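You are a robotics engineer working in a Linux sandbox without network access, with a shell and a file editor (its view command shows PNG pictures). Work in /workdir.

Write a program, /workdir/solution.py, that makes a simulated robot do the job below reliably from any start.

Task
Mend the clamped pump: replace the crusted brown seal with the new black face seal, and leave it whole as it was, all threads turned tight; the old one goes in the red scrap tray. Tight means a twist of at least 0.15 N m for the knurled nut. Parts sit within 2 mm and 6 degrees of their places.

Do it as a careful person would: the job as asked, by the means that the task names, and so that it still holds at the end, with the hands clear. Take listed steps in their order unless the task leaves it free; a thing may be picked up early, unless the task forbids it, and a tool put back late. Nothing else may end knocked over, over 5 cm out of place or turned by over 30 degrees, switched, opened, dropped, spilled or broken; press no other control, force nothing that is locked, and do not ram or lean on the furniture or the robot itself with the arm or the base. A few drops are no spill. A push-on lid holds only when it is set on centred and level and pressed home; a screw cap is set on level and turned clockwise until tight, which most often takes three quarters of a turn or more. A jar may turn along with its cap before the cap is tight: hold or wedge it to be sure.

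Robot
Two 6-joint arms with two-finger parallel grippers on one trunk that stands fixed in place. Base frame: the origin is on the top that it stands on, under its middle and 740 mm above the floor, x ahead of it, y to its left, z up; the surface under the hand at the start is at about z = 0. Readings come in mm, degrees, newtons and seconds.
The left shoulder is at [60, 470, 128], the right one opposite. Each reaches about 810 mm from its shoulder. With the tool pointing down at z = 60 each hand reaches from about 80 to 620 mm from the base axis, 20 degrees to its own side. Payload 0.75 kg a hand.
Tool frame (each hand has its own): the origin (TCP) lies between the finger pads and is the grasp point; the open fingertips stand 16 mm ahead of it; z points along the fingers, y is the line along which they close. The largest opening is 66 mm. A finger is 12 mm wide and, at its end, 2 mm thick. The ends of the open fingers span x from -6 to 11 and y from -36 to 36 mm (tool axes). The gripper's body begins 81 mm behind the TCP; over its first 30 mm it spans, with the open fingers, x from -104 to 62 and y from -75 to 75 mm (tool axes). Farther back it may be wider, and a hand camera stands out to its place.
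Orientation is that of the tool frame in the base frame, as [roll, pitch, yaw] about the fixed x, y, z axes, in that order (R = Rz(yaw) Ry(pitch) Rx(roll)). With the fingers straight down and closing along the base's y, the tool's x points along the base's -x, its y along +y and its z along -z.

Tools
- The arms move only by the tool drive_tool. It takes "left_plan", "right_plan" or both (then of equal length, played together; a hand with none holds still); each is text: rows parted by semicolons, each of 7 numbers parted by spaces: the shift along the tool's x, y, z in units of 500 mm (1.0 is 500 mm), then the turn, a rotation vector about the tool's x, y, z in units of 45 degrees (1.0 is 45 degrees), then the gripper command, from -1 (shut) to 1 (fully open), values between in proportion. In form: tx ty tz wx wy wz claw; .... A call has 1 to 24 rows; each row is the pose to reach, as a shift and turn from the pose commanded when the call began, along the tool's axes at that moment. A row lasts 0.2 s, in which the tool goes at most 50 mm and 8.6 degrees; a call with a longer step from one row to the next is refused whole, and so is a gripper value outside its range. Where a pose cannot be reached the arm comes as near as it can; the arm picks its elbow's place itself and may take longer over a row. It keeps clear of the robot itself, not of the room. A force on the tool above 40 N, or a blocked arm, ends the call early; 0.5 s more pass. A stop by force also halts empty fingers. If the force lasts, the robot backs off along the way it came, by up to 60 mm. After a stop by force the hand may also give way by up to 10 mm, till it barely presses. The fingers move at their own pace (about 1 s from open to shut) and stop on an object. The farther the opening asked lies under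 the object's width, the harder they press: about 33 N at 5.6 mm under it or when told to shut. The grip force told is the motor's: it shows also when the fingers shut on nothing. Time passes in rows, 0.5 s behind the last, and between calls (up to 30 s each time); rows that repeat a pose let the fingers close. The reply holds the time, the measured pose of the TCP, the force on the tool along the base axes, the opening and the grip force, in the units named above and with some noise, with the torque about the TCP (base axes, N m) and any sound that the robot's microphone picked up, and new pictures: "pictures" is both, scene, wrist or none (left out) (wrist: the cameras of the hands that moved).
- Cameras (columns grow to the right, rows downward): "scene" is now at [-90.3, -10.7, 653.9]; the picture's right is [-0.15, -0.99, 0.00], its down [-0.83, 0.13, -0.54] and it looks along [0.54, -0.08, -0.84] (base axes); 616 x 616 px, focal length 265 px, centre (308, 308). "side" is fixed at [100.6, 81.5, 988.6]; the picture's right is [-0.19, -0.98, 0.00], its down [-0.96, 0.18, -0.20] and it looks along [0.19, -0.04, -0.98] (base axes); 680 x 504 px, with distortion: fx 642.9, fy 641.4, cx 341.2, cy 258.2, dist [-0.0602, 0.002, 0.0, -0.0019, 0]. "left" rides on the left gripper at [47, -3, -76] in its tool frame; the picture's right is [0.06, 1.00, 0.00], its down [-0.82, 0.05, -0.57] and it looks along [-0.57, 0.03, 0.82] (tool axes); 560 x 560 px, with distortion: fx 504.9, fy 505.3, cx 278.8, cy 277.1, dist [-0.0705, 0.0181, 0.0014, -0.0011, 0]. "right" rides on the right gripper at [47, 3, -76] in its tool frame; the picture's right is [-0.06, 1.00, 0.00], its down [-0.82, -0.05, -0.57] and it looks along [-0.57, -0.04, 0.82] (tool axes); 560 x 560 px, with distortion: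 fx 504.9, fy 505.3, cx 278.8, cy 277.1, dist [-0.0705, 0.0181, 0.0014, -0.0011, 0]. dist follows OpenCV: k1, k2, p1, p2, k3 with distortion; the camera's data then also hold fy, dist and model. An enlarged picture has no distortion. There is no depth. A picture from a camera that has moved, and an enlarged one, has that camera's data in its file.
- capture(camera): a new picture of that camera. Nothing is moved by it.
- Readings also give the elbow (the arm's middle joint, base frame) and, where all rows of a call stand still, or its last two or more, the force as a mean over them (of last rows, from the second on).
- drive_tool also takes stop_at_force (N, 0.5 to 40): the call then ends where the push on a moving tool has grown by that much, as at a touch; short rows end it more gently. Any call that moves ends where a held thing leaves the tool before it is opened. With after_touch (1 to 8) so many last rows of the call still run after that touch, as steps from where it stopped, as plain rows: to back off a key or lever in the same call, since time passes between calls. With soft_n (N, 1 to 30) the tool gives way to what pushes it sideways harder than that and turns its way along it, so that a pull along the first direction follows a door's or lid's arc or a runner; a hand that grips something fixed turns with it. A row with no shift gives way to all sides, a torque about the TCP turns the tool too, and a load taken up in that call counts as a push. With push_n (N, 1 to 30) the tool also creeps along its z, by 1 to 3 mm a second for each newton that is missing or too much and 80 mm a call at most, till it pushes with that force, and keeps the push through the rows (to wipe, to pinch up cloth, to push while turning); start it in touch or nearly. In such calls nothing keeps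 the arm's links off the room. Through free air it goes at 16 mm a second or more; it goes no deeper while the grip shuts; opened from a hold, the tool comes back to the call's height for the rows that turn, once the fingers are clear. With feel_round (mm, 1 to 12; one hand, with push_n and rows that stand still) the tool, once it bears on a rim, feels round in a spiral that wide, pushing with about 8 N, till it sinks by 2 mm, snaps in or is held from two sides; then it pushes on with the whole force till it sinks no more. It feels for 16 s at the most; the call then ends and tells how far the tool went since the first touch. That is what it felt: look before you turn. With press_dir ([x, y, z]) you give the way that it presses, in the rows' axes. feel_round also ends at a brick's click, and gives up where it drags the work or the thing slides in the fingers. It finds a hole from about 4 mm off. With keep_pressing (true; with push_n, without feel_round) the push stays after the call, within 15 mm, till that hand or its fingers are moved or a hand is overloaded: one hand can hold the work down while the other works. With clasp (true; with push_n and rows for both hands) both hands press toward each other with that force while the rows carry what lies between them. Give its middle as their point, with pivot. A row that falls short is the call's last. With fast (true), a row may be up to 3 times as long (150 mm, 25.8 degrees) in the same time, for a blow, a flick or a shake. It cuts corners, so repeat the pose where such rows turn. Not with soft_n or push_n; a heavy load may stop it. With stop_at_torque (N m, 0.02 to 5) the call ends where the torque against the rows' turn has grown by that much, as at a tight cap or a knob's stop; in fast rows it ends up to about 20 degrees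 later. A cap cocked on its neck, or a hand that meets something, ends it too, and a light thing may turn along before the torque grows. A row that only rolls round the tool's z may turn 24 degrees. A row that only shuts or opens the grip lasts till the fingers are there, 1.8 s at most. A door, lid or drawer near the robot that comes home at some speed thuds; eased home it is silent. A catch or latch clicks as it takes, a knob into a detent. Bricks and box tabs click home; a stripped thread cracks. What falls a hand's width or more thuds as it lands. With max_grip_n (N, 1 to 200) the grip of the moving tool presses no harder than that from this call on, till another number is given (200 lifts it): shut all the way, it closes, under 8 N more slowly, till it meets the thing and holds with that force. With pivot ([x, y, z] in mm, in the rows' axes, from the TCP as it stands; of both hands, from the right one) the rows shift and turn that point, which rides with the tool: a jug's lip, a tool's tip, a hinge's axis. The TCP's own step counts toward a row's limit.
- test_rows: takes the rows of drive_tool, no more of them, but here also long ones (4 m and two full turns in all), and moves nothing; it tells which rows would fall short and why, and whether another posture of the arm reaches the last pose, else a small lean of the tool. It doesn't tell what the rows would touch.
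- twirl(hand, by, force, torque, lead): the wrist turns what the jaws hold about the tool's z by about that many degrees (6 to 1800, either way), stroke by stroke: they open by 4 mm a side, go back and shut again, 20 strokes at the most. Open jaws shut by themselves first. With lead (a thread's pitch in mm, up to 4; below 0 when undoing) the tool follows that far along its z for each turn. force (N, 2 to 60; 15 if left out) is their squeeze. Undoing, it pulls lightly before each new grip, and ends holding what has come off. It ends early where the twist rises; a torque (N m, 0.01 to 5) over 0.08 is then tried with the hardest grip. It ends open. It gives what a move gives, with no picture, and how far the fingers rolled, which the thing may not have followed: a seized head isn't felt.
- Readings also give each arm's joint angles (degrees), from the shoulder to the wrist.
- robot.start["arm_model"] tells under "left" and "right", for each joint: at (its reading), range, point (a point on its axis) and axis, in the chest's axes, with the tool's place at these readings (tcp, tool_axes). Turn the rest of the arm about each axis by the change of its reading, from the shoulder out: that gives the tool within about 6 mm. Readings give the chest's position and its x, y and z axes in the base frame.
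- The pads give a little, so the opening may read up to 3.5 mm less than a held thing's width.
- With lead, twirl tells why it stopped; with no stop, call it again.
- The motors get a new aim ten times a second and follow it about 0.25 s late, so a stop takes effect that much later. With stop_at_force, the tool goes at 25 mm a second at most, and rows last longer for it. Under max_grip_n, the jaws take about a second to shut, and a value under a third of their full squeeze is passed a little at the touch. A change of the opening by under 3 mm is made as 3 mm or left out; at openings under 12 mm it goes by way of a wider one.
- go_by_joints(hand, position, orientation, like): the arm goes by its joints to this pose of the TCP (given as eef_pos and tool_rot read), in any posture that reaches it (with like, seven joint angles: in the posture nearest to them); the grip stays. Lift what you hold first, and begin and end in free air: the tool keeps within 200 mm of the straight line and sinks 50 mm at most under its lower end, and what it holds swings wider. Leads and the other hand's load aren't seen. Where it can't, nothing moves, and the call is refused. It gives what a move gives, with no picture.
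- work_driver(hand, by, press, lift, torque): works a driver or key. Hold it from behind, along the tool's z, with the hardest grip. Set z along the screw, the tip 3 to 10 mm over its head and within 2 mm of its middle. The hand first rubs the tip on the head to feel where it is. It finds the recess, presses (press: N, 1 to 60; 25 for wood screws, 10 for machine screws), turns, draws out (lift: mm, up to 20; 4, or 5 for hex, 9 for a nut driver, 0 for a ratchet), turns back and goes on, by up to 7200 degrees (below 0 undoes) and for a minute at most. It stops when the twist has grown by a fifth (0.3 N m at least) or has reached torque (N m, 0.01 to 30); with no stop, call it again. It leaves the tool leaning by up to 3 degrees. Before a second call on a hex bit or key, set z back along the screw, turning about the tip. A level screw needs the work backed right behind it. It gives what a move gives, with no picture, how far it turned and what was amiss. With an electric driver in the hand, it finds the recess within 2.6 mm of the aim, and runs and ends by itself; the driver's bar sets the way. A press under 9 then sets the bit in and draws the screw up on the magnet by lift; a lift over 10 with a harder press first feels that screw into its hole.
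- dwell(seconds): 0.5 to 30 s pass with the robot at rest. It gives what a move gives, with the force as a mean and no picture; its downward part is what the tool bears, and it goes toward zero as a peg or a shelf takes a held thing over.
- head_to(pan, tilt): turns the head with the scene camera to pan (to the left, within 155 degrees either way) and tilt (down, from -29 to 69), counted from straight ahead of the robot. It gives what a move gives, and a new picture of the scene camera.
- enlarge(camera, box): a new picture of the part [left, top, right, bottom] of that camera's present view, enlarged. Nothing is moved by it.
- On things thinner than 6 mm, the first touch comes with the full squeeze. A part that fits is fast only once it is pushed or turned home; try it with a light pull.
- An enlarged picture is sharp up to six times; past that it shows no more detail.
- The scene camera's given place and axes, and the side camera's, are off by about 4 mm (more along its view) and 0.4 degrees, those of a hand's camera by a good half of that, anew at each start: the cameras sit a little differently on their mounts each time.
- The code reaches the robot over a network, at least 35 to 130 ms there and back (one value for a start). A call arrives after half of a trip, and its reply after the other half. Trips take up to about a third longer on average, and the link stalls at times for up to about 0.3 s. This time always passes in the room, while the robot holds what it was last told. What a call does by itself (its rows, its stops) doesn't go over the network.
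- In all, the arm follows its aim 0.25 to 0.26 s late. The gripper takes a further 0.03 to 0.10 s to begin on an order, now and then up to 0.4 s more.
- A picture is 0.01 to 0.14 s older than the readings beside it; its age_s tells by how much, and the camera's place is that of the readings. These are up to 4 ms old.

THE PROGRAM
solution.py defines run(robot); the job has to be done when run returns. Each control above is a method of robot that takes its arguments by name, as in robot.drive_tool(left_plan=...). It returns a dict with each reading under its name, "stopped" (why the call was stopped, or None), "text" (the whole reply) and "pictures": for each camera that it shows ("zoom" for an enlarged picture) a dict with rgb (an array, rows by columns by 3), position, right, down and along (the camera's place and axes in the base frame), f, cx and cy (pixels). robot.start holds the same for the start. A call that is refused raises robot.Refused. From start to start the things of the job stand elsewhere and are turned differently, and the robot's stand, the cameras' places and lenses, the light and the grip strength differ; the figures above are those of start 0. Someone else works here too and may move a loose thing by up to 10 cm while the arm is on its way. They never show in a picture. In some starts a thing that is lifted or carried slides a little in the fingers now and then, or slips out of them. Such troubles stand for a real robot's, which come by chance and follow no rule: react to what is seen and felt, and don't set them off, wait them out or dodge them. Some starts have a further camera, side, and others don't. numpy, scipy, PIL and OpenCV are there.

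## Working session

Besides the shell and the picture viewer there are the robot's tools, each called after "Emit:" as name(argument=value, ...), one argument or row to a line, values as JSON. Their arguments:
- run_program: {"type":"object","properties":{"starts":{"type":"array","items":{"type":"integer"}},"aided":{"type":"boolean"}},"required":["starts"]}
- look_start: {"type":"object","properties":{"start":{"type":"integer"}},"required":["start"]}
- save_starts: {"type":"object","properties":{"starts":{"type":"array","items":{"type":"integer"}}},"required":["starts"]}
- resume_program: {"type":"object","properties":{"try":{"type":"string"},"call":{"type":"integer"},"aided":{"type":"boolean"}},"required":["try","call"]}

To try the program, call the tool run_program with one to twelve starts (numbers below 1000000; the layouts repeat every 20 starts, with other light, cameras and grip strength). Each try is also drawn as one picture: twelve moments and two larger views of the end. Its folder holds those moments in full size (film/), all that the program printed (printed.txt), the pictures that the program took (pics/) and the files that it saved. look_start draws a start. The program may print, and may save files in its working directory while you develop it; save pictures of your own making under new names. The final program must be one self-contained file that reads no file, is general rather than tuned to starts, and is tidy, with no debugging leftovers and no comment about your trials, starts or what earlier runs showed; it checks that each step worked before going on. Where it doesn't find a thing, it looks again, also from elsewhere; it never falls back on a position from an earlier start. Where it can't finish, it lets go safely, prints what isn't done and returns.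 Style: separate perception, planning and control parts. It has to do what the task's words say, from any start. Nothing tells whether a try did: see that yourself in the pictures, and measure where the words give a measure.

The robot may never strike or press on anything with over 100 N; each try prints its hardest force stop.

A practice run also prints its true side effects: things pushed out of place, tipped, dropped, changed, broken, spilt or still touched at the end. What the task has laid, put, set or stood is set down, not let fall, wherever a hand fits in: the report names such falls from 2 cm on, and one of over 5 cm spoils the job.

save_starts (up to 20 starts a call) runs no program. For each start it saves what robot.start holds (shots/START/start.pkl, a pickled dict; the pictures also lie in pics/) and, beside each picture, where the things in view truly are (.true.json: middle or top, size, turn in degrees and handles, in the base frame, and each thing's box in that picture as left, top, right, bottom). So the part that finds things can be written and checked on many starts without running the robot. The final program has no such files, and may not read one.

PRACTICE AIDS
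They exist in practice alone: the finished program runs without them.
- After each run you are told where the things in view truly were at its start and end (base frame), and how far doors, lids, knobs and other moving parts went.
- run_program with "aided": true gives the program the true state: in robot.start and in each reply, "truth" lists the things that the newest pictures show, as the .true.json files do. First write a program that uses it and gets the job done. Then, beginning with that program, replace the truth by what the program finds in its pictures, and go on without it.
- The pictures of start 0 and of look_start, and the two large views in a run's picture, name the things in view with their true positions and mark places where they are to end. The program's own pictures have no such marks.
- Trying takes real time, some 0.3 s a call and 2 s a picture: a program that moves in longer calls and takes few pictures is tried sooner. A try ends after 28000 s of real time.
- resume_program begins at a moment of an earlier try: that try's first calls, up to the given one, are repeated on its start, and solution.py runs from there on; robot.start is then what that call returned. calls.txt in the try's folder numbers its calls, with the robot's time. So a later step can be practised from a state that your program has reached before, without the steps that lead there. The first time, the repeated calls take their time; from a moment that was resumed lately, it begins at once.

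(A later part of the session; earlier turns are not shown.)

```bash
cd /workdir && cat src/g_*.py src/h_*.py
```

```text
from f_planning import *
# ======================================================================
# Control: the arms
# ======================================================================

class Link:
    """The robot's controls, with its latest readings."""

    def __init__(self, robot):
        self.robot, self.readings = robot, robot.start
        self.snaps = 0  # how many have been heard

    def call(self, control, **arguments):
        try:
            reply = getattr(self.robot, control)(**arguments)
        except self.robot.Refused as refusal:
            raise Trouble(f"{control} was refused: {refusal}") from refusal
        if "left_eef_pos" in reply:
            self.readings = reply
        self.snaps += "snap" in reply["text"]
        return reply

    def picture(self, camera, box=None):
        if box is None:
            return View(self.call("capture", camera=camera)["pictures"][camera])
        return View(self.call("enlarge", camera=camera, box=[int(edge) for edge in box])["pictures"]["zoom"])


class Arm:
    """One arm. Its poses are true poses: the readings, corrected by what its camera has seen."""

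    GIVE = np.array([0.2, 0.2, 0.25, 0.8, 0.8, 0.8])  # of each joint, in degrees for a newton metre

    def __init__(self, link, side):
        self.link, self.side = link, side
        self.chain = Chain(link.robot.start, side)
        self.aim = self.read_pose()  # what the motors were last told
        self.opening = FULL_OPENING
        self.camera = inverse(self.aim) @ View(link.robot.start["pictures"][side]).reported
        self.trim = np.zeros((2, 6))
        self.joints_at_fix = self.joints()
        self.calibrated = self.parked = False
        self.part = self.band = self.held = None  # what it holds, where, and its pose in the tool's frame

    def reading(self, name):
        return self.link.readings[f"{self.side}_{name}"]

    def read_pose(self):
        return pose(self.reading("eef_pos"), Rotation.from_euler("xyz", self.reading("tool_rot"), True).as_matrix())

    def joints(self):
        """The joint angles, sharpened by the reading of the tool's pose."""
        coarse = np.array(self.reading("joint angles"))[self.chain.used]
        frame, jacobian = self.chain.forward(coarse)
        weights = np.r_[[10] * 3, [15] * 3, [8] * 6]
        error = np.r_[difference(self.read_pose(), frame), np.zeros(6)]
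        system = np.vstack([jacobian, np.eye(6)]) * weights[:, None]
        return coarse + np.linalg.lstsq(system, error * weights, rcond=None)[0]

    def pose(self):
        return self.chain.pose_at(self.joints())

    def width(self):
        return self.reading("gripper_width")

    def push(self):
        """The force with which the tool bears down."""
        return self.reading("force")[2]

    def twist(self):
        """The torque against a clockwise turn of the hand."""
        return -float(self.read_pose()[:3, 2] @ self.reading("wrist_torque"))

    def look(self, box=None):
        view = self.link.picture(self.side, box)
        view.eye = self.pose() @ self.camera
        view.screens = [(finger_shape(self.width()), inverse(self.camera))]
        return view

    def correct(self, view, fit, place, loose=(0, 0, 0, 0, 0, 0)):
        """Learn where the arm is from the fit of a thing whose place is known, but for so much along each axis."""
        joints = self.joints()
        self.chain.drift(abs(joints - self.joints_at_fix).max())
        self.joints_at_fix = joints
        noise = np.linalg.inv(fit.information + 1e-4 * np.eye(6)) + np.diag(np.square(np.add(loose, 0.04)))
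        self.chain.learn(joints, self.camera @ fit.frame, place, noise)
        view.eye = self.pose() @ self.camera

    def leads(self, joints):
        """How far each joint's aim has to lie ahead of it, against friction and sag: going down, going up."""
        reach = math.dist(self.chain.forward(joints)[0][:2, 3], self.chain.shoulder[:2])
        return self.trim + [[-0.12, -0.0055 * reach, -0.76, -0.16, -0.3, -0.15],
                            [0.12, 0.55 - 0.0017 * reach, 0.12, 0.16, 0.22, 0.15]]

    def aim_for(self, joints, ways=0):
        """The aim that brings the joints here while they turn these ways (-1, 0 or 1)."""
        low, high = self.leads(joints)
        return self.chain.forward(joints + (low + high) / 2 + ways * (high - low) / 2)[0]

    def drive(self, aims, **options):
        """Send these aims as rows."""
        claw = np.clip(2 * self.opening / FULL_OPENING - 1, -1, 1)
        self.parked = False
        for first in range(0, len(aims), 24):
            steps = [inverse(self.aim) @ aim for aim in aims[first:first + 24]]
            rows = [[*(step[:3, 3] / 500), *(turn_vector(step) / 45), claw] for step in steps]
            plan = "; ".join(" ".join(f"{value:.6f}" for value in row) for row in rows)
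            reply = self.link.call("drive_tool", **{f"{self.side}_plan": plan}, **options)
            self.aim = aims[first + len(steps) - 1]
            if reply["stopped"] or "out of reach" in reply["text"]:
                self.anchor()
                raise Trouble(f"the {self.side} arm stopped: {reply['stopped'] or 'out of reach'}")

    def anchor(self):
        """Give the arm a known aim that keeps it where it is."""
        self.trim[:] = 0
        self.aim = self.aim_for(self.joints())
        self.link.call("go_by_joints", hand=self.side, position=self.aim[:3, 3].tolist(),
                       orientation=Rotation.from_matrix(self.aim[:3, :3]).as_euler("xyz", True).tolist(),
                       like=self.reading("joint angles"))

    def stations(self, start, end, step, straight=True):
        """Postures, a row apart, from one to another: with the TCP on a straight line, or joint by joint."""
        first, last = self.chain.pose_at(start)[:3, 3], self.chain.pose_at(end)[:3, 3]
        swing = abs(end - start)
        count = max(1, math.ceil(max(math.dist(first, last) / step, (swing[:5].max() + swing[5]) / 6)))
        path = []
        for share in np.arange(1, count + 1) / count:
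            joints = start + share * (end - start)
            if straight:
                joints = self.chain.solve(pose(first + share * (last - first), self.chain.pose_at(joints)[:3, :3]), joints)
            if joints is None:
                raise Trouble(f"the {self.side} arm can't reach along its way")
            path.append(joints)
        return path

    def follow(self, path, learn=True):
        """Go through these postures, with each joint's aim ahead of it by its friction."""
        ways, aims = np.zeros(6), []
        for before, joints in zip([self.joints()] + path, path):
            ways = np.where(abs(joints - before) > 0.03 / len(path), np.sign(joints - before), ways)
            aims.append(self.aim_for(joints, ways))
        self.drive(rows_through(self.aim, aims + [aims[-1]] * 2 + [self.aim_for(path[-1])]))
        if learn:
            miss = np.clip(path[-1] - self.joints(), -0.6, 0.6)
            self.trim += miss * (0.15 * abs(ways) + 0.3 * np.array([ways < 0, ways > 0]))

    def move(self, goal, step=15.0, learn=True):
        """Go straight to a pose nearby."""
        start = self.joints()
        end = self.chain.solve(goal, start)
        if end is None:
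            raise Trouble(f"the {self.side} arm can't reach {goal[:3, 3].round()}")
        self.follow(self.stations(start, end, step), learn)

    def is_at(self, goal, within, height, point=(0, 0, FINGER_TIP)):
        """Whether this point of the tool lies where it should, sideways and in height, and the tool is true."""
        now = self.pose()
        miss = apply(goal, point) - apply(now, point)
        return math.hypot(*miss[:2]) < within and abs(miss[2]) < height and \
            np.linalg.norm(difference(goal, now)[3:]) < within + 0.2

    def settle(self, goal, within=0.5, height=1.0, point=(0, 0, FINGER_TIP)):
        for slack in np.linspace(1, 1.75, 6):
            if self.is_at(goal, slack * within, slack * height, point):
                return
            self.move(goal, step=6)

    def lower(self, goal):
        """Go down toward the goal and past it until something bears the tool; tells how far above the goal."""
        height = self.pose()[2, 3] - goal[2, 3]
        for level in np.arange(height - 3.5, -25, -3.5):
            before = height
            self.move(shifted(goal, level * Z), step=2.5, learn=False)
            height = self.pose()[2, 3] - goal[2, 3]
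            if height - level > 4 and before - height < 1 or height - level > 1 and self.push() > 8:
                break
        return height

    def press(self, force):
        """Bear down on what the tool touches, without tilting it."""
        joints = self.joints()
        torques = -force * np.degrees(self.chain.forward(joints)[1][2]) / 1000
        aim = self.aim_for(joints, np.sign(torques) * (abs(torques) > 0.1 * force))
        aim = nudged(aim, self.chain.forward(joints)[1] @ (self.GIVE * torques))
        self.drive(rows_through(self.aim, [aim] * 2, 6))

    def relax(self):
        self.drive(rows_through(self.aim, [self.aim_for(self.joints())], 10))

    def roll_to(self, angle):
        """Turn only the hand, till it is rolled clockwise by this angle from its middle."""
        by = angle - self.rolled()
        count = max(1, math.ceil(abs(by) / 22))
        self.drive([self.aim @ upright(0, 0, 0, by * (i + 1) / count) for i in range(count)])

    def rolled(self):
        return self.joints()[5] * self.chain.roll_sense

    def grip(self, opening, force=200):
        self.opening = opening
        self.drive([self.aim] * 2, max_grip_n=force)
        return self.width()


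def rows_through(start, aims, longest=45.0):
    """These aims, with more between those that are too far apart for one row."""
    rows = []
    for before, aim in zip([start] + aims, aims):
        step = difference(aim, before)
        count = max(1, math.ceil(max(np.linalg.norm(step[:3]) / longest, np.linalg.norm(step[3:]) / 8.2)))
        rows += [nudged(before, step * (i + 1) / count) for i in range(count)]
    return rows


from g_arm import *
# ======================================================================
# Control: looking
# ======================================================================

def spun(frame, kind):
    """The pose turned a little about its own axis in steps, if that changes how this kind of part looks."""
    steps = int(min(42, kind.period / 2 - 1) / 6)
    return [frame @ upright(0, 0, 0, 6 * i) for i in sorted(range(-steps, steps + 1), key=abs)]


class Watch:
    """Keeps the scene up to date with the head's and the hands' cameras."""

    def __init__(self, link, scene):
        self.link, self.scene, self.head = link, scene, None
        self.overview = self.earlier = None  # the table as it is, and as it was when nothing was missing

    def enlarged(self, points, border=0):
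        """An enlarged picture of the head's camera that takes in these points."""
        return self.link.picture("scene", self.head.box(points, border))

    def survey(self):
        """Look the table over; the arms have to be out of the way."""
        scene = self.scene
        self.head = self.head or View(self.link.call("head_to", pan=0, tilt=60)["pictures"]["scene"])
        self.overview = Overview([self.enlarged([(x, side * y, 0) for x in (-60, 680) for y in (-20, 480)])
                                  for side in (-1, 1)])
        if scene.pump is None:
            scene.place_pump(self.find_pump())
        scene.tray = self.find_tray()
        for part in scene.parts:
            if not part.lost and not part.mounted:
                part.lost = not self.overview.shows(part.skin)
        scene.note_clutter(self.overview)

    def find_pump(self):
        """The pose of the pump, which has to be whole."""
        for guess in self.overview.pump_guesses()[:4]:
            view = self.enlarged([apply(guess, 60 * Z)], 52)
            guesses = [guess @ upright(0, 0, 0, yaw + half) for yaw in (-4, 0, 4) for half in (0, 180)]
            fit = match(view, self.scene.pump_shape(), guesses, 8, [5, 5, 3, 0.3, 0.3, 3])
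            if fit.share > 0.65:
                return upright(*guess[:2, 3], 0, yaw_of(view.eye @ fit.frame))
        raise Trouble("no whole pump is in sight")

    def find_tray(self):
        guesses = self.overview.tray_guesses()
        if not guesses:
            raise Trouble("the scrap tray is not in sight")
        return guesses[0]

    def check_tray(self, view):
        """Make sure that a hand's picture is red just inside where the tray's rim should be, and not just outside."""
        for margin in (-12, 12):
            ring = Shape()
            ring.box((-55 - margin, 55 + margin), (-45 - margin, 45 + margin), (0, 28), rims=(False, True))
            colours = view.colours(apply(inverse(view.eye) @ self.scene.tray, ring.points))
            if len(colours) > 10 and (red(colours[None]) == (margin < 0)).mean() < 0.8:
                raise Trouble("the scrap tray is not where it was")

    def check_fingers(self, arm):
        """Where the camera sits relative to the fingers, and how well they show."""
        view, shape, frame = arm.look(), finger_shape(arm.width()), inverse(arm.camera)
        fits = [refine(view, shape, start, [2.5] * 3 + [0.25] * 3, prior=frame)
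                for start in search(view, shape, [frame], 45, shrink=2)]
        return max(fits, key=lambda fit: fit.count, default=Fit(frame))

    def fix(self, arm, view, first=False):
        """Learn where the arm is from the pump in its picture."""
        scene, shape = self.scene, self.scene.pump_shape()
        others = scene.known(without=[arm.part, scene.housing] if scene.housing.fitted else [arm.part])
        fit = None if first else match(view, shape, [scene.pump], 10, [10, 10, 10, 1.5, 1.5, 1.5], others)
        if first or fit.share < 0.55:
            guesses = [scene.pump @ pose(axes=turn(swing))
                       for swing in itertools.product((0, -4, 4), (0, -4, 4), (0, -5, 5, -10, 10))]
            fit = match(view, shape, guesses, 45, [10, 10, 10, 4, 4, 4], () if first else others)
        if fit.count < 15 or fit.share < (0.55 if fit.count >= 60 else 0.68):
            raise Trouble(f"the {arm.side} hand doesn't make out the pump")
        arm.correct(view, fit, scene.pump)

    def seek(self, arm, part, points):
        """Look for a lost part, however it lies, round the first of these points and those near it."""
        scene, kind = self.scene, part.kind
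        view = arm.look(arm.look().box(points[0] + (45 + kind.radius) * np.array([X, Y, -X, -Y])))
        others = [(PUMP, scene.pump), (TRAY, scene.tray), *scene.known()]
        fits = [match_any(view, kind, point, 22, others) for point in thinned(points, 25)]
        for fit in sorted(fits, key=lambda fit: -fit.merit):
            middle = apply(view.eye @ fit.frame, kind.middle)
            taken = any(math.dist(middle, other.middle) < 9 for other in scene.parts if not other.lost)
            if looks_like(view, kind, fit) and not taken:
                scene.note_found(part, view.eye @ fit.frame)
                scene.note_clutter(self.overview)
                return

    def locate(self, arm, part, radius):
        """See exactly where a part is that should be within radius of its known place; tells how far off its seat."""
        scene, kind, view = self.scene, part.kind, arm.look()
        if part.mounted:
            self.fix(arm, view)
        others = [(PUMP, scene.pump), *scene.known(without=[part])]
        fit = match(view, kind.shape, spun(part.frame, kind), 6 if part.mounted else radius,
                    [4, 4, 4, 1.5, 1.5, 4], others)
        if not looks_like(view, kind, fit):
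            part.lost = True
            raise Trouble(f"the {part.name} is not where it was")
        frame, seat = kind.settled(view.eye @ fit.frame), scene.pump @ part.seat
        offset, floor = difference(view.eye @ fit.frame, seat), scene.floor(frame[:3, 3])
        if part.mounted:
            height = np.clip(offset[2], 0, kind.gates[0] - 7) if kind is NUT or not part.fitted else 0
            part.frame = seat @ upright(0, 0, height, offset[5])
        else:
            if tilt_of(frame) < 1 and abs(frame[2, 3] - floor) < 12:
                arm.correct(view, fit, levelled(frame, floor), (100, 100, 0.3, 0.5, 0.5, 100))
            part.frame = kind.settled(view.eye @ fit.frame)
        return offset

    def regard(self, arm):
        """See how the part lies in the hand, where it may have slid, swung or twisted; gives the picture."""
        part, view = arm.part, arm.look()
        kind, tool = part.kind, view.eye @ inverse(arm.camera)
        fit = match(view, kind.shape, spun(tool @ arm.held, kind), 4, [1.5, 1.5, 1.5, 0.6, 0.6, 3])
        if fit.share < 0.8:
            pads = tool @ pose((PAD_MIDDLE, 0, FINGER_TIP - 3))
            guesses = [pads @ pose(axes=turn(swing * Y)) @ inverse(pads) @ shifted(tool @ arm.held, -drop * Z)
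                       for drop in np.linspace(0, arm.band.height, 3) for swing in (0, -10, 10, -20, 20, -32, 32)]
            rough = match(view, kind.shape, guesses, 8, [4, 4, 4, 5, 5, 5])
            slid = match(view, kind.shape, spun(view.eye @ rough.frame, kind), 2, [3, 3, 3, 3, 3, 3])
            fit = slid if slid.share > fit.share + 0.1 and slid.count > 1.1 * fit.count else fit
        if not looks_like(view, kind, fit):
            raise Trouble(f"the {part.name} doesn't show well in the hand")
        arm.held = arm.camera @ fit.frame
        view.screens.append((kind.shape, fit.frame))
        return view
```

```bash
cd /workdir && cat src/i_*.py src/j_*.py
```

```text
from h_watch import *
# ======================================================================
# Control: handling the parts
# ======================================================================

def headroom(part, tool):
    """How far the tool has to rise for its fingertips to be over a part."""
    return part.skin[:, 2].max() - apply(tool, (0, 0, FINGER_TIP))[2]


class Hands:
    """Both arms at work, one at a time."""

    def __init__(self, link, scene, watch):
        self.link, self.scene, self.watch = link, scene, watch
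        self.arms = {side: Arm(link, side) for side in ("left", "right")}
        self.planner = Planner(scene, {side: arm.chain for side, arm in self.arms.items()})

    def travel(self, arm, goal, step=25.0):
        """Go to a pose, over what is in the way."""
        skin = hand_skin(max(arm.opening, round(arm.width())))
        if arm.part:
            load = apply(arm.held, arm.part.kind.shape.skin[::3])
            skin = np.vstack([skin, load, load + min(arm.band.height, 16) * Z])
        start, end = arm.joints(), arm.chain.posture(goal)
        first, last = start, end
        if self.scene.pump is not None:
            first, last = self.planner.route(arm.side, start, end, skin, [arm.part])
        arm.follow(arm.stations(start, first, step / 2) + arm.stations(first, last, step, straight=False)
                   + arm.stations(last, end, step / 2))
        if not arm.is_at(goal, 12, 15):
            raise Trouble(f"the {arm.side} arm didn't get to {goal[:3, 3].round()}")

    def parking(self, arm, azimuth=0.0):
        return shifted(stance((0, 0, FINGER_TIP), azimuth), (260, math.copysign(380, arm.chain.shoulder[1]), 275))

    def park(self, but=None):
        for arm in self.arms.values():
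            if arm is not but and not arm.parked:
                self.travel(arm, self.parking(arm), 35)
                arm.parked = True

    def take(self, side):
        """The arm of this side, calibrated, with the other one out of its way."""
        arm = self.arms[side]
        self.park(but=arm)
        if not arm.calibrated:
            self.calibrate(arm)
        return arm

    def calibrate(self, arm):
        """Find how the camera sits, then see the pump from near by."""
        fits, inward = [], -np.sign(arm.chain.shoulder[1])
        for azimuth, opening in ((45, 56), (45, 36), (75, 56), (75, 36), (15, 56), (105, 46)):
            arm.opening = opening
            self.travel(arm, self.parking(arm, inward * azimuth))
            arm.grip(opening)
            fits = sorted(fits + [self.watch.check_fingers(arm)], key=lambda fit: -fit.share)[:2]
            if len(fits) == 2 and fits[1].share > 0.92:
                break
        if fits[1].share < 0.7:
            raise Trouble(f"the {arm.side} hand's camera doesn't make out its fingers")
        arm.camera = inverse(nudged(fits[0].frame, difference(fits[1].frame, fits[0].frame) / 2))
        arm.opening = FULL_OPENING
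        for distance in (150, 110):
            tool, cost = self.planner.lookout(arm.side, apply(self.scene.pump, 60 * Z), distance)
            if np.isfinite(cost):
                self.travel(arm, tool)
                self.watch.fix(arm, arm.look(), first=not arm.calibrated)
                arm.calibrated = True
        if not arm.calibrated:
            raise Trouble(f"the {arm.side} hand can't get a view of the pump")

    def search(self, part):
        """Look for a lost part with a hand's camera, from one lead to the next."""
        leads = self.scene.leads(part, self.watch.overview, self.watch.earlier)
        for target in thinned(leads, 45)[:18]:
            with suppress(Trouble):
                side, tool = self.planner.vantage(target)
                self.planner.tried.append(tool)
                arm = self.take(side)
                arm.opening = FULL_OPENING
                self.travel(arm, tool)
                self.watch.seek(arm, part, [target] + [lead for lead in leads if math.dist(lead, target) < 45])
            if not part.lost:
                return
        raise Trouble(f"the {part.name} is not in sight")

    def pick(self, arm, part, band, grasp):
        standing, over = tilt_of(part.frame) < LEVEL, headroom(part, part.frame @ grasp)
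        arm.opening = band.opening
        self.travel(arm, shifted(part.frame @ grasp, (over + (22 if standing else 12)) * Z))
        self.watch.locate(arm, part, 25)
        arm.move(shifted(part.frame @ grasp, (over + 6) * Z), step=8)
        self.watch.locate(arm, part, 6)
        tool = part.frame @ grasp
        arm.move(tool, step=5)
        arm.settle(tool, 0.6, 0.7)
        if not arm.is_at(tool, 2, 2):
            raise Trouble(f"the fingers don't get down to the {part.name}")
        arm.part, arm.band, arm.held, part.fitted = part, band, inverse(arm.pose()) @ part.frame, False
        if abs(arm.grip(0) - band.width) > (2 if standing else 5):
            self.release(arm)
            part.lost = True
            raise Trouble(f"the fingers don't hold the {part.name} as they should")
        lift = part.kind.gates[0] + 6 if part.mounted else 15
        arm.move(shifted(tool, lift * Z), step=6, learn=False)
        if arm.pose()[2, 3] - tool[2, 3] < lift - 8:
            raise Trouble(f"the {part.name} doesn't come off")
        part.mounted = False
        if standing:
            self.watch.regard(arm)

    def release(self, arm):
        """Let go of a part that is borne by something, and draw back."""
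        part = arm.part
        arm.relax()
        part.frame, arm.part = arm.pose() @ arm.held, None
        arm.grip(arm.band.opening)
        arm.move(shifted(arm.pose(), (headroom(part, arm.pose()) + 10) * Z), step=6)

    def set_down(self, arm, goal):
        """Stand the held part on the table or in the tray."""
        part, in_tray = arm.part, self.scene.in_tray(goal[:3, 3])
        self.travel(arm, shifted(goal, (35 if in_tray else 22) * Z) @ inverse(arm.held), 20)
        view = self.watch.regard(arm)
        if in_tray:
            self.watch.check_tray(view)
        arm.move(shifted(goal, 8 * Z) @ inverse(arm.held), step=5)
        if arm.lower(goal @ inverse(arm.held)) > 10:
            raise Trouble(f"something is in the way of the {part.name}")
        self.release(arm)
        self.watch.locate(arm, part, 12)

    def lay(self, arm, goal):
        """Put the held part on the table, where it may settle as it likes."""
        self.travel(arm, shifted(goal, 18 * Z) @ inverse(arm.held), 20)
        arm.lower(goal @ inverse(arm.held))
        arm.part.lost = True
        self.release(arm)

    def line_up(self, arm, goal):
        """Bring the held part exactly to a pose over the pump, by sight of both."""
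        for _ in range(5):
            self.watch.fix(arm, self.watch.regard(arm))
            tool, foot = goal @ inverse(arm.held), arm.held[:3, 3]
            if arm.is_at(tool, 0.45, 1.5, foot):
                return
            arm.settle(tool, 0.3, 1.0, foot)

    def insert(self, arm, goal):
        """Put the held part over its shaft or studs, and send it home."""
        part, kind, snaps = arm.part, arm.part.kind, self.link.snaps

        def tool(height):
            return shifted(goal, height * Z) @ inverse(arm.held)

        self.travel(arm, tool(kind.gates[0] + 10), 20)
        self.watch.fix(arm, self.watch.regard(arm))
        for _ in range(4):
            for gate in kind.gates:
                arm.move(tool(gate), step=4)
                self.line_up(arm, shifted(goal, gate * Z))
            if arm.lower(tool(0)) < kind.gates[-1] - 5.5:
                break
            arm.move(tool(kind.gates[0] + 4), step=5, learn=False)
        else:
            raise Trouble(f"the {part.name} doesn't go on")
        part.mounted, part.rise = True, THREAD
        for force in np.arange(6, kind.push + 1, 4):
            if self.link.snaps == snaps and arm.push() < 30:
                arm.press(force)
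        self.release(arm)
        offset = self.watch.locate(arm, part, 6)
        part.fitted = (offset[2] < (THREAD + 2.7 if kind is NUT else 3) and math.hypot(*offset[:2]) < 2
                       and (not kind.period or abs(wrap(offset[5], kind.period)) < 4)
                       and (not kind.snaps or self.link.snaps > snaps))
        if not part.fitted:
            raise Trouble(f"the {part.name} is not home")
        if kind is not NUT:
            part.frame = self.scene.pump @ part.seat

    def recover(self):
        """After trouble: see what has become of a held part, and leave both hands empty."""
        for arm in self.arms.values():
            part = arm.part
            if not arm.parked:
                self.planner.tried.append(arm.pose())
            if part:
                part.frame, part.lost = arm.pose() @ arm.held, True
                if arm.width() < 0.5 * arm.band.width:
                    arm.part, part.mounted = None, False
                elif part.mounted:
                    self.release(arm)
                else:
                    self.put_aside(arm)
            if arm.opening < 20:
                arm.grip(32)

    def put_aside(self, arm):
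        """Lay the held part on a place that is seen to be free, or else straight under the parked hand."""
        part = arm.part
        self.park()
        self.watch.survey()
        goals = (self.planner.resting_place(arm.side, part, arm.band, inverse(arm.held), rest)
                 for rest in part.kind.rests_like(part.frame))
        goal = next((goal for goal in goals if goal is not None), None)
        if goal is None:
            part.frame = arm.pose() @ arm.held
            goal = shifted(part.frame, (self.scene.relief(30)[cells_of(part.middle)] - part.skin[:, 2].min()) * Z)
        self.lay(arm, goal)


# ======================================================================
# Control: turning the nuts
# ======================================================================

class Wrench:
    """A hand over a nut that is on its stud."""

    END = 155.0      # a stroke goes from this roll of the hand to the opposite one
    PITCH = 0.8

    def __init__(self, hands, nut):
        self.watch, self.nut = hands.watch, nut
        self.arm = arm = hands.take(hands.planner.turner(nut))
        arm.opening = NUT.band.opening
        outward = nut.frame[:3, 3] - arm.chain.shoulder
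        hands.travel(arm, self.tool(18, math.degrees(math.atan2(outward[1], outward[0]))))
        self.watch.locate(arm, nut, 6)

    def tool(self, lift=0.0, azimuth=None):
        azimuth = yaw_of(self.arm.pose()) - 180 if azimuth is None else azimuth
        return shifted(stance((0, 0, FINGER_TIP), azimuth), self.nut.frame[:3, 3] + (NUT.band.low + lift) * Z)

    def gauge(self, roll):
        """Roll the open hand to the start of a stroke; tells how high the nut stands."""
        if not self.arm.is_at(self.tool(), 1.5, 25):
            self.arm.settle(self.tool(), 1.0, 1.5)
        self.arm.roll_to(roll)
        return self.watch.locate(self.arm, self.nut, 6)[2]

    def take_hold(self, force):
        tool = self.tool()
        self.arm.move(tool, step=6)
        self.arm.settle(tool, 0.8, 1.2)
        if abs(self.arm.grip(0, force) - NUT.band.width) > 2.5:
            raise Trouble(f"the fingers don't hold the {self.nut.name} as they should")

    def __enter__(self):
        return self

    def __exit__(self, trouble, *_):
        if not trouble:
            self.arm.move(shifted(self.arm.pose(), 18 * Z), step=6)

    def undo(self):
        """Turn the nut till it stands loose on the end of its stud."""
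        before = np.inf
        for _ in range(14):
            height = self.gauge(self.END)
            self.take_hold(200 if height < 0.8 or height < before + 0.2 < 3 else 20)
            self.arm.roll_to(-self.END)
            self.arm.grip(NUT.band.opening)
            if min(height, before) > THREAD - 1.1 and np.isfinite(before):
                self.nut.rise = THREAD
                return
            before = height
        raise Trouble(f"the {self.nut.name} doesn't come undone")

    def counted(self, roll):
        """Start a stroke; the nut's rise is kept by counting its turns, unless it is seen to be far from that."""
        miss = self.gauge(roll) - self.nut.rise
        self.nut.rise += miss / 2 if abs(miss) > 1.5 else 0

    def stroke(self, force, turning):
        """Grip the nut, turn it, count how far, and let go. Tells what the turning tells."""
        arm = self.arm
        self.take_hold(force)
        start, outcome = arm.rolled(), turning()
        self.nut.rise -= self.PITCH * (arm.rolled() - start) / 360
        arm.relax()
        arm.grip(NUT.band.opening)
        return outcome

    def run_to(self, rise):
        """Turn the nut, where it runs freely, till it stands this high."""
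        for _ in range(14):
            way = np.sign(self.nut.rise - rise)
            if abs(self.nut.rise - rise) < 0.1:
                return
            self.counted(-way * self.END)
            self.stroke(20 if way > 0 else 200, partial(self.spin, 360 * (self.nut.rise - rise) / self.PITCH))
        raise Trouble(f"the {self.nut.name} doesn't run on its thread")

    def spin(self, angle):
        self.arm.press(2)
        self.arm.roll_to(np.clip(self.arm.rolled() + angle, -self.END, self.END))

    def tighten(self, torque):
        """Turn the nut down till it resists with this twist."""
        for _ in range(8):
            self.counted(-self.END)
            if self.stroke(200, partial(self.feel_round, torque)):
                return
        raise Trouble(f"the {self.nut.name} doesn't get tight")

    def feel_round(self, torque):
        """One stroke in steps, the smaller the more it resists. Tells whether the twist got to this torque."""
        arm, twist = self.arm, 0.0
        while arm.rolled() < self.END - 15 and arm.width() > NUT.band.width - 1.8 and arm.is_at(self.tool(), 3, 4):
            arm.drive([arm.aim @ upright(0, 0, 0, 8 if twist > 0.14 or torque > 0.2 else 20)] * 3)
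            twist = arm.twist()
            if twist >= torque:
                return True
        return False


from i_skills import *
# ======================================================================
# The job
# ======================================================================

class Job:
    TRIES = 6
    SNUG, TIGHT = 0.17, 0.28  # twists as the wrist reads them, with up to 0.1 N m of its own friction

    def __init__(self, robot):
        link, self.scene = Link(robot), Scene()
        self.watch = Watch(link, self.scene)
        self.hands = Hands(link, self.scene, self.watch)
        self.planner = self.hands.planner

    def steps(self):
        scene, (first, second) = self.scene, self.scene.nuts
        return [("find the pump, the new seal and the tray", self.begin),
                *[(f"take off the {part.name}", partial(self.take_off, part))
                  for part in (first, second, scene.housing, scene.impeller)],
                ("put the old seal in the scrap tray", self.scrap),
                *[(f"put on the {part.name}", partial(self.put_on, part))
                  for part in (scene.new_seal, scene.impeller, scene.housing, first)],
                (f"run the {first.name} down", self.run_down),
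                (f"put on the {second.name}", partial(self.put_on, second)),
                (f"turn the {second.name} snug", self.make_snug),
                *[(f"tighten the {nut.name}", partial(self.tighten, nut)) for nut in scene.nuts],
                ("check the pump and the tray", self.check)]

    def persist(self, step):
        """Do a step, again if it doesn't work."""
        self.planner.tried.clear()
        for attempt in range(self.TRIES):
            try:
                if attempt:
                    self.hands.recover()
                    self.review()
                return step()
            except Trouble as trouble:
                print(f"  {trouble}")
        raise Trouble("it didn't work in several tries")

    def give_up(self):
        for action in (self.hands.recover, self.hands.recover, self.hands.park):
            try:
                action()
            except Trouble as trouble:
                print(f"  {trouble}")

    def review(self):
        """Clear the view, look the table over, and search for what is missing."""
        self.hands.park()
        self.watch.survey()
        for part in self.scene.parts:
            if part.lost:
                self.hands.search(part)
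        self.watch.earlier = self.watch.overview

    def begin(self):
        for arm in self.hands.arms.values():
            arm.anchor()
        self.review()

    def carry(self, part, arrived, plan, put):
        """Bring a part where the plan leads and put it there: by way of the table if need be, and upright."""
        for _ in range(8):
            if part.lost or not arrived():
                self.review()
            if arrived():
                return
            standing = tilt_of(part.frame) < LEVEL
            transfer = plan() if standing else self.planner.righting(part)
            if not np.isfinite(transfer.cost):
                raise Trouble(f"there is no way to carry the {part.name}")
            arm = self.hands.take(transfer.side)
            self.hands.pick(arm, part, transfer.band, transfer.grasp)
            (put if transfer.final else self.hands.set_down if standing else self.hands.lay)(arm, transfer.goal)
        raise Trouble(f"the {part.name} doesn't get to its place")

    def take_off(self, part):
        if part.kind is NUT and part.mounted:
            with Wrench(self.hands, part) as wrench:
                wrench.undo()
        self.carry(part, lambda: self.scene.is_set_aside(part), lambda: self.planner.to_table(part),
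                   self.hands.set_down)

    def scrap(self):
        scene, seal = self.scene, self.scene.old_seal
        self.carry(seal, lambda: scene.in_tray(seal.middle),
                   lambda: self.planner.to_place(seal, shifted(scene.tray, TRAY_FLOOR * Z), False), self.hands.set_down)

    def put_on(self, part):
        seat = self.scene.pump @ part.seat
        self.carry(part, lambda: part.fitted, lambda: self.planner.to_place(part, seat, True), self.hands.insert)

    def wrench(self, nut):
        """A hand over a nut that is to be turned down."""
        self.put_on(nut)
        return Wrench(self.hands, nut)

    def run_down(self):
        """The first nut stops just short of its ear: pressing on it alone would tip the housing."""
        with self.wrench(self.scene.nuts[0]) as wrench:
            wrench.run_to(0.35)

    def make_snug(self):
        first, second = self.scene.nuts
        with self.wrench(second) as wrench:
            wrench.run_to(min(second.rise, 0.65))
            wrench.tighten(self.SNUG)
        if second.rise > first.rise + 0.8:
            with self.wrench(first) as wrench:
                wrench.run_to(first.rise + 0.5)
            raise Trouble("the housing sits askew")

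    def tighten(self, nut):
        with self.wrench(nut) as wrench:
            wrench.tighten(self.TIGHT)

    def check(self):
        """See the pump whole, and the old seal still in the tray; the hands end clear of both."""
        self.review()
        self.watch.find_pump()
        self.scene.old_seal.lost = True
        self.hands.search(self.scene.old_seal)
        self.scrap()
        self.hands.park()


def run(robot):
    job = Job(robot)
    steps = job.steps()
    for index, (what, step) in enumerate(steps):
        try:
            job.persist(step)
        except Trouble as trouble:
            job.give_up()
            print(f"Could not {what}: {trouble}.")
            print("Not done: " + "; ".join(name for name, _ in steps[index:]) + ".")
            return
    print("The pump is mended.")
```

```bash
cd /workdir && cat devtail.py; cat rp.py; cat lg2.py; cat pic.py; cat t10.py; ls runs | tail -14; grep -n "impeller" runs/027_start74/notes.txt | head -60
```

```text
# ---------------- dev logging
import sys, pickle, time, traceback
sys.path.insert(0, '/workdir')
from devlog import Log, brief
np.set_printoptions(precision=2, suppress=True, linewidth=200)
_D = {'fits': []}
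def note(*a):
    r = _D['robot']; print(r.n(), round(_D['job'].watch.link.readings.get('clock', 0)), *a, file=_D['file'], flush=True)
def _wrap(cls, name, after=None, before=None):
    f = getattr(cls, name)
    def g(*a, **k):
        if before: before(*a, **k)
        r = f(*a, **k)
        if after: after(r, *a, **k)
        return r
    setattr(cls, name, g)
def _pic(r, link, *a, **k): r.n = _D['robot'].n()
_wrap(Link, 'picture', _pic)
def _call(r, link, c, **k):
    b = brief(r) if c not in ('capture', 'enlarge', 'head_to') else ''
    if b.strip(): note('   TEXT', c, b[:200])
_wrap(Link, 'call', _call)
_match = match
def match(view, shape, guesses, radius, slack, others=()):
    f = _match(view, shape, guesses, radius, slack, others)
    name = {id(NUT.shape): 'nut', id(HOUSING.shape): 'housing', id(IMPELLER.shape): 'impeller', id(OLD_SEAL.shape): 'old', id(NEW_SEAL.shape): 'new', id(TRAY): 'tray'}.get(id(shape), 'body' if len(shape.cylinders) > 6 else 'open')
    who = sys._getframe(1).f_code.co_name.replace('<listcomp>', 'match_any')
    _D['fits'].append(dict(n=getattr(view, 'n', -1), name=name, who=who, frame=f.frame, share=f.share, count=f.count, eye=view.eye.copy(), guess=guesses[0],
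                           screens=[(len(s.points), fr) for s, fr in view.screens], fitted=[p.fitted for p in _D['job'].scene.parts], state=[(p.name, p.mounted, p.lost, p.frame) for p in _D['job'].scene.parts], pump=_D['job'].scene.pump,
                           cams={s: (a.camera, a.width()) for s, a in _D['job'].hands.arms.items()}))
    note('     ', who, name, round(f.share, 2), f.count, difference(view.eye @ f.frame, guesses[0]), round(tilt_of(guesses[0])))
    return f
def _step(job, step):
    note('STEP', getattr(step, 'func', step).__name__, [getattr(a, 'name', a) for a in getattr(step, 'args', ())])
_wrap(Job, 'persist', before=_step)
_wrap(Trouble, '__init__', before=lambda s, m='': note('TROUBLE', m))
def _plan(t, pl, part, *a, **k):
    if t.side: note(' plan', part.name, t.side, round(t.cost, 1), 'final' if t.final else 'relay', 'from', part.frame[:3, 3], 'to', t.goal[:3, 3], 'az', round(wrap(yaw_of(part.frame @ t.grasp) - 180)), round(wrap(yaw_of(t.goal @ t.grasp) - 180)), 'tilt', round(math.degrees(math.asin(t.grasp[2, 0]))))
_wrap(Planner, 'to_table', _plan); _wrap(Planner, 'to_place', _plan)
_wrap(Planner, 'righting', lambda t, pl, part: note(' righting', part.name, round(tilt_of(part.frame)), part.middle, t.side, round(t.cost, 1), t.band, *((round(tilt_of(t.goal)), t.goal[:3, 3], 'lean', round(180 - tilt_of(part.frame @ t.grasp)), round(180 - tilt_of(t.goal @ t.grasp))) if t.side else ())))
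_wrap(Watch, 'seek', lambda r, w, arm, part, pts: note('  seek', part.name, pts[0], len(pts), 'NOT FOUND' if part.lost else f'found {part.middle} tilt {tilt_of(part.frame):.0f} mounted {part.mounted}'))
_wrap(Watch, 'check_fingers', lambda f, w, arm: note('  fingers', arm.side, round(f.share, 2), difference(arm.camera @ f.frame, np.eye(4))))
_wrap(Arm, 'lower', lambda h, arm, goal: note('  lower', round(h, 1), difference(arm.pose(), goal), arm.reading('force')))
_wrap(Arm, 'press', lambda s, arm, force: force > 2 and note('  press', force, arm.pose()[:3, 3], round(180 - tilt_of(arm.pose()), 1), arm.reading('force')))
_wrap(Arm, 'grip', lambda w, arm, opening, force=200: opening == 0 and note('  grip', w, arm.reading('grasp_force'), round(arm.rolled())))
_wrap(Arm, 'twist', lambda t, arm: note('  twist', round(t, 2), round(arm.rolled()), arm.width()))
_wrap(Watch, 'regard', lambda v, w, arm: note('  held', arm.part.name, arm.held[:3, 3], 'tilt', round(tilt_of(arm.pose() @ arm.held), 1), 'w', arm.width()))
_wrap(Wrench, 'gauge', lambda h, w, roll: note('  gauge', round(h, 2)))
_wrap(Hands, 'travel', lambda r, h, arm, goal, *a: note('  at', arm.side, goal[:3, 3].round(), difference(arm.pose(), goal)[:3].round(1)))
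_wrap(Hands, 'calibrate', lambda r, h, arm: note('  errors', arm.side, arm.chain.errors))
_init = Job.__init__
def _job(self, robot): _init(self, robot); _D['job'] = self
Job.__init__ = _job
_run = run
def run(robot):
    _D['robot'] = robot = Log(robot); _D['file'] = open('notes.txt', 'w'); t = time.time()
    try: _run(robot)
    finally:
        robot.save(); pickle.dump(_D['fits'], open('fits.pkl', 'wb')); print('real', round(time.time() - t), 'cpu', round(time.process_time()), 'calls', robot.n())
_wrap(Wrench, 'stroke', lambda r, w, *a: note('  rise', round(w.nut.rise, 2)))
try: exec(open('/workdir/devextra.py').read())
except FileNotFoundError: pass
import sys; from dev import *
from j_job import *
def rebuild(run,call=None):
    d=glob.glob('runs/'+run+'*')[0]; start,log=pickle.load(open(d+'/log.pkl','rb')); P=runpics(d)
    fits=[f for f in pickle.load(open(d+'/fits.pkl','rb')) if call is None or f['n']<=call]
    sc=Scene(); sc.place_pump(fits[-1]['pump'])
    for p,(n,m,l,fr) in zip(sc.parts,fits[-1]['state']): p.mounted,p.lost,p.frame=m,l,fr
    for p,f in zip(sc.parts,fits[-1].get('fitted',[p.mounted for p in sc.parts])): p.fitted=f
    zs=[c for c in P if P[c].endswith('zoom.png') and (call is None or c<=call) and c-1 in P and P[c-1].endswith('zoom.png') and np.ptp(log[c-1][1]['box'][::2])>150]
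    ov=Overview([load(P[zs[-1]-1]),load(P[zs[-1]])]); sc.tray=ov.tray_guesses()[0]; sc.note_clutter(ov)
    return sc,Planner(sc,{s:Chain(start,s) for s in('left','right')}),ov
if __name__=='__main__':
    sc,pl,ov=rebuild(sys.argv[1]); p=sc.new_seal
    for s in ('left','right'): print(pl.grasp_costs(s,p,p.frame,False)[0].round(0))
    r=np.clip(sc.relief(2)*1.5,0,255).astype(np.uint8)
    tile([cv2.resize(x[::-1,::-1],None,fx=1.3,fy=1.3) for x in (ov.colours[...,::-1].astype(np.uint8),cv2.cvtColor(r,cv2.COLOR_GRAY2BGR))],2)
import sys; from dev import *
from g_arm import *
from devlog import brief
d=glob.glob('runs/'+sys.argv[1]+'*')[0]; start,log=pickle.load(open(d+'/log.pkl','rb'))
for i in range(int(sys.argv[2]),int(sys.argv[3])+1):
    n,k,r=log[i-1]
    side='left' if ('left_plan' in k or k.get('hand')=='left' or k.get('camera')=='left') else 'right'
    s=''
    if side+'_plan' in k:
        rows=np.array([[float(x) for x in row.split()] for row in k[side+'_plan'].split(';')]); s=f"{len(rows)}r {(rows[-1,:3]*500).round(1)} {(rows[-1,3:6]*45).round(1)}"
    if n in('capture','enlarge'): print(i,n); continue
    print(i,n[:5],s,'->',r[side+'_eef_pos'],r[side+'_tool_rot'],'F',r[side+'_force'],'w',r[side+'_gripper_width'],brief(r)[:60])
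import sys; from dev import *
p=runpics(sys.argv[1]); ims=[]
for c in sys.argv[2:]:
    im=cv2.imread(p[int(c)]); im=cv2.resize(im,None,fx=560/max(im.shape),fy=560/max(im.shape),interpolation=cv2.INTER_AREA); cv2.putText(im,c,(5,20),0,0.7,(0,0,255),2); ims.append(im)
tile(ims,min(3,len(ims)))
from dev import *
from j_job import *
import d_fitting
K={'nut':NUT,'housing':HOUSING,'impeller':IMPELLER,'old':OLD_SEAL,'new':NEW_SEAL}
for name,k in K.items():
    S=[f for f in samples(['023'],name,('locate',)) if (f['eye']@f['frame'])[2,3]<8 and f['share']>0.6][::5][:8]
    for f in S:
        v=opened(f); T=f['eye']@f['frame']; t=time.time()
        pt=T[:3,3]+np.array([9,-8,2])
        fits=[match(v,k.shape,pose(pt)@np.array(p),22,[6,6,6,4,4,4],[(PUMP,f['pump'])]) for p in k.aspects]
        best=max(fits[1:],key=lambda x:x.merit)
        print(name,round(f['share'],2),'| upright',round(fits[0].share,2),round(fits[0].merit),difference(v.eye@fits[0].frame,T)[:5].round(1),'| other',round(best.share,2),round(best.merit),round(tilt_of(v.eye@best.frame)),round(time.time()-t,1))
# tray
for d in sorted(glob.glob('runs/023*')):
    sc,pl,ov=rebuild(d[5:]) if 0 else (None,)*3
026_start71
026_start72
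027_start64
027_start71
027_start73
027_start74
027_start75
027_start76
027_start77
027_start78
027_start79
027_start80
027_start81
027_start82
192:268 468 STEP take_off ['impeller']
194:271 474  plan impeller left 4.6 final from [130.36 104.18  86.  ] to [160. 280.   0.] az -105 -90 tilt 0
197:273 479       locate impeller 0.89 272 [-0.04  0.03  0.19  0.01 -0.36 -0.06] 0
199:275 481       locate impeller 0.82 223 [-0.02  0.    0.25  0.04 -0.38  0.13] 0
202:280 488       regard impeller 0.86 163 [ 0.15  0.29  0.    0.03 -0.02  0.69] 0
203:280 488   held impeller [ 2.42 -0.01 29.21] tilt 0.2 w 11.8
205:283 494       regard impeller 0.95 181 [-0.08 -0.14 -0.03 -0.28 -0.14 -0.61] 0
206:283 494   held impeller [ 2.28 -0.09 29.24] tilt 0.3 w 11.8
208:291 505       locate impeller 0.9 249 [ 0.04 -0.2  -0.45 -0.11 -0.11  0.02] 0
263:362 619 STEP put_on ['impeller']
265:366 626  plan impeller left 0.1 final from [159.73 278.66  -0.13] to [130.36 104.18  86.  ] az -90 -105 tilt 0
267:369 633       locate impeller 0.01 2 [21.55 -9.47  6.39 -0.03 -0.16  0.17] 0
268:369 633 TROUBLE the impeller is not where it was
271:377 647       match_any impeller 0.7 188 [-1.17  0.55  0.57  0.01 -0.66 29.92] 0
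272:377 647       match_any impeller 0.38 82 [ -11.93    2.55  -10.6    -1.68    2.42 -142.75] 93
273:377 647       match_any impeller 0.29 80 [-10.78  14.2  -17.74   4.31  -2.69  87.56] 103
274:377 647       match_any impeller 0.41 79 [  -7.64    2.17   -6.12    0.99    2.02 -106.58] 141
275:377 647       match_any impeller 0.4 80 [ -6.73   1.76  -5.72   2.52  -3.19 -60.1 ] 146
276:377 647       match_any impeller 0.57 138 [ -0.09   0.79 -18.51   0.3   -0.1   36.02] 180
277:377 647       match_any impeller 0.22 56 [  1.2  -16.01 -14.53  -2.58   2.23  36.68] 0
278:377 647       match_any impeller 0.24 64 [  2.59 -18.   -12.98   2.13  -1.55  27.69] 93
279:377 647       match_any impeller 0.26 72 [  7.44 -12.79  -9.69  -3.46   0.01  56.76] 103
280:377 647       match_any impeller 0.25 65 [  2.93 -22.2  -10.13   1.36  -0.32  -8.22] 141
281:377 647       match_any impeller 0.23 57 [  2.95 -20.14 -10.68   2.36   0.34   9.85] 146
282:377 647       match_any impeller 0.33 5 [-17.99  12.9   -9.04   0.68  -0.67  47.15] 180
283:377 647   seek impeller [240.86 287.92   0.  ] 6 found [239.63 288.47   5.42] tilt 0 mounted False
285:381 658  plan impeller left 9.5 final from [239.61 288.47   0.  ] to [130.36 104.18  86.  ] az -15 -45 tilt -32
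287:384 665       locate impeller 0.88 213 [ 1.86 -0.72 -0.74  0.12 -0.69  0.18] 0
288:386 667       locate impeller 0.8 205 [ 1.21  0.02 -0.99 -0.2  -0.03 -0.28] 0
290:392 675       regard impeller 0.8 149 [-0.67  0.22 -0.52  0.52  0.21 -8.35] 0
291:392 675   held impeller [13.03  0.44 28.65] tilt 0.7 w 11.9
293:395 682       regard impeller 0.74 134 [ 0.63 -0.52 -0.35  0.26 -0.2   0.24] 1
294:395 682       regard impeller 0.75 137 [ 0.72 -0.55 -0.44  0.4  -0.3   0.23] 1
295:395 682       regard impeller 0.75 135 [ 0.03 -0.01 -0.03  0.   -0.03 -0.  ] 0
296:395 682   held impeller [12.54  0.4  29.39] tilt 0.3 w 11.9
298:397 684       regard impeller 0.73 134 [ 0.09 -0.15 -0.17 -0.07  0.01 -1.15] 0
299:397 684       regard impeller 0.71 130 [-0.03 -0.09 -0.13  0.06  0.34 -0.23] 0
300:397 684       regard impeller 0.74 137 [ 0.11 -0.1  -0.01 -0.41 -0.34 -1.23] 0
301:397 684   held impeller [12.49  0.33 29.63] tilt 0.2 w 11.9
303:402 690       regard impeller 0.72 131 [ 0.02 -0.01 -0.    0.02 -0.07 -0.21] 0
304:402 690       regard impeller 0.7 131 [ 0.06 -0.06  0.16 -0.62 -0.38  1.37] 0
305:402 690       regard impeller 0.74 135 [-0.01  0.04 -0.13  0.52  0.18 -0.84] 1
306:402 690   held impeller [12.47  0.34 29.64] tilt 0.2 w 11.9
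316:415 706       locate impeller 0.4 98 [  4.24   4.77   4.21  -0.59   1.57 -20.24] 1
317:415 706 TROUBLE the impeller is not where it was
320:422 718       match_any impeller 0.34 103 [ 6.51 -0.93  7.14  2.6  -2.47 49.8 ] 0
321:422 718       match_any impeller 0.36 98 [ 17.98  19.38 -12.65  -2.62   2.54  25.07] 93
322:422 718       match_any impeller 0.43 112 [-10.54   9.42  -6.09  -4.39  -7.07 177.58] 103
323:422 718       match_any impeller 0.53 105 [ -1.19  12.93  -4.13  11.8   -7.18 176.56] 141
324:422 718       match_any impeller 0.56 108 [   0.46   13.73   -3.31   -8.53    2.89 -159.76] 146
325:422 718       match_any impeller 0.5 103 [-2.01 10.56 -1.36 -0.8  -4.77 51.84] 180
326:422 718       match_any impeller 0.27 73 [-7.91  0.99 -1.31 -0.39  2.43 11.17] 0
327:422 718       match_any impeller 0.43 80 [  1.81  21.99 -14.08   4.    -5.6  157.61] 93
328:422 718       match_any impeller 0.54 109 [   4.39   24.23  -11.96   -1.92    6.35 -164.93] 103
329:422 718       match_any impeller 0.45 93 [  8.52  27.75  -1.73  -1.63  -0.84 169.55] 141
330:422 718       match_any impeller 0.48 90 [  13.31   26.38   -8.21   -5.73    5.24 -157.95] 146
331:422 718       match_any impeller 0.38 71 [10.85 18.6  -7.8   4.31  0.36 24.32] 180
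332:422 718       match_any impeller 0.4 116 [  1.42 -12.71   6.53  -1.42   0.93  36.24] 0
333:422 718       match_any impeller 0.63 135 [  11.52   10.12   -6.52    2.71   -0.14 -122.76] 93
334:422 718       match_any impeller 0.45 109 [ -6.81 -13.51  -5.09   1.11   0.01   0.18] 103
```

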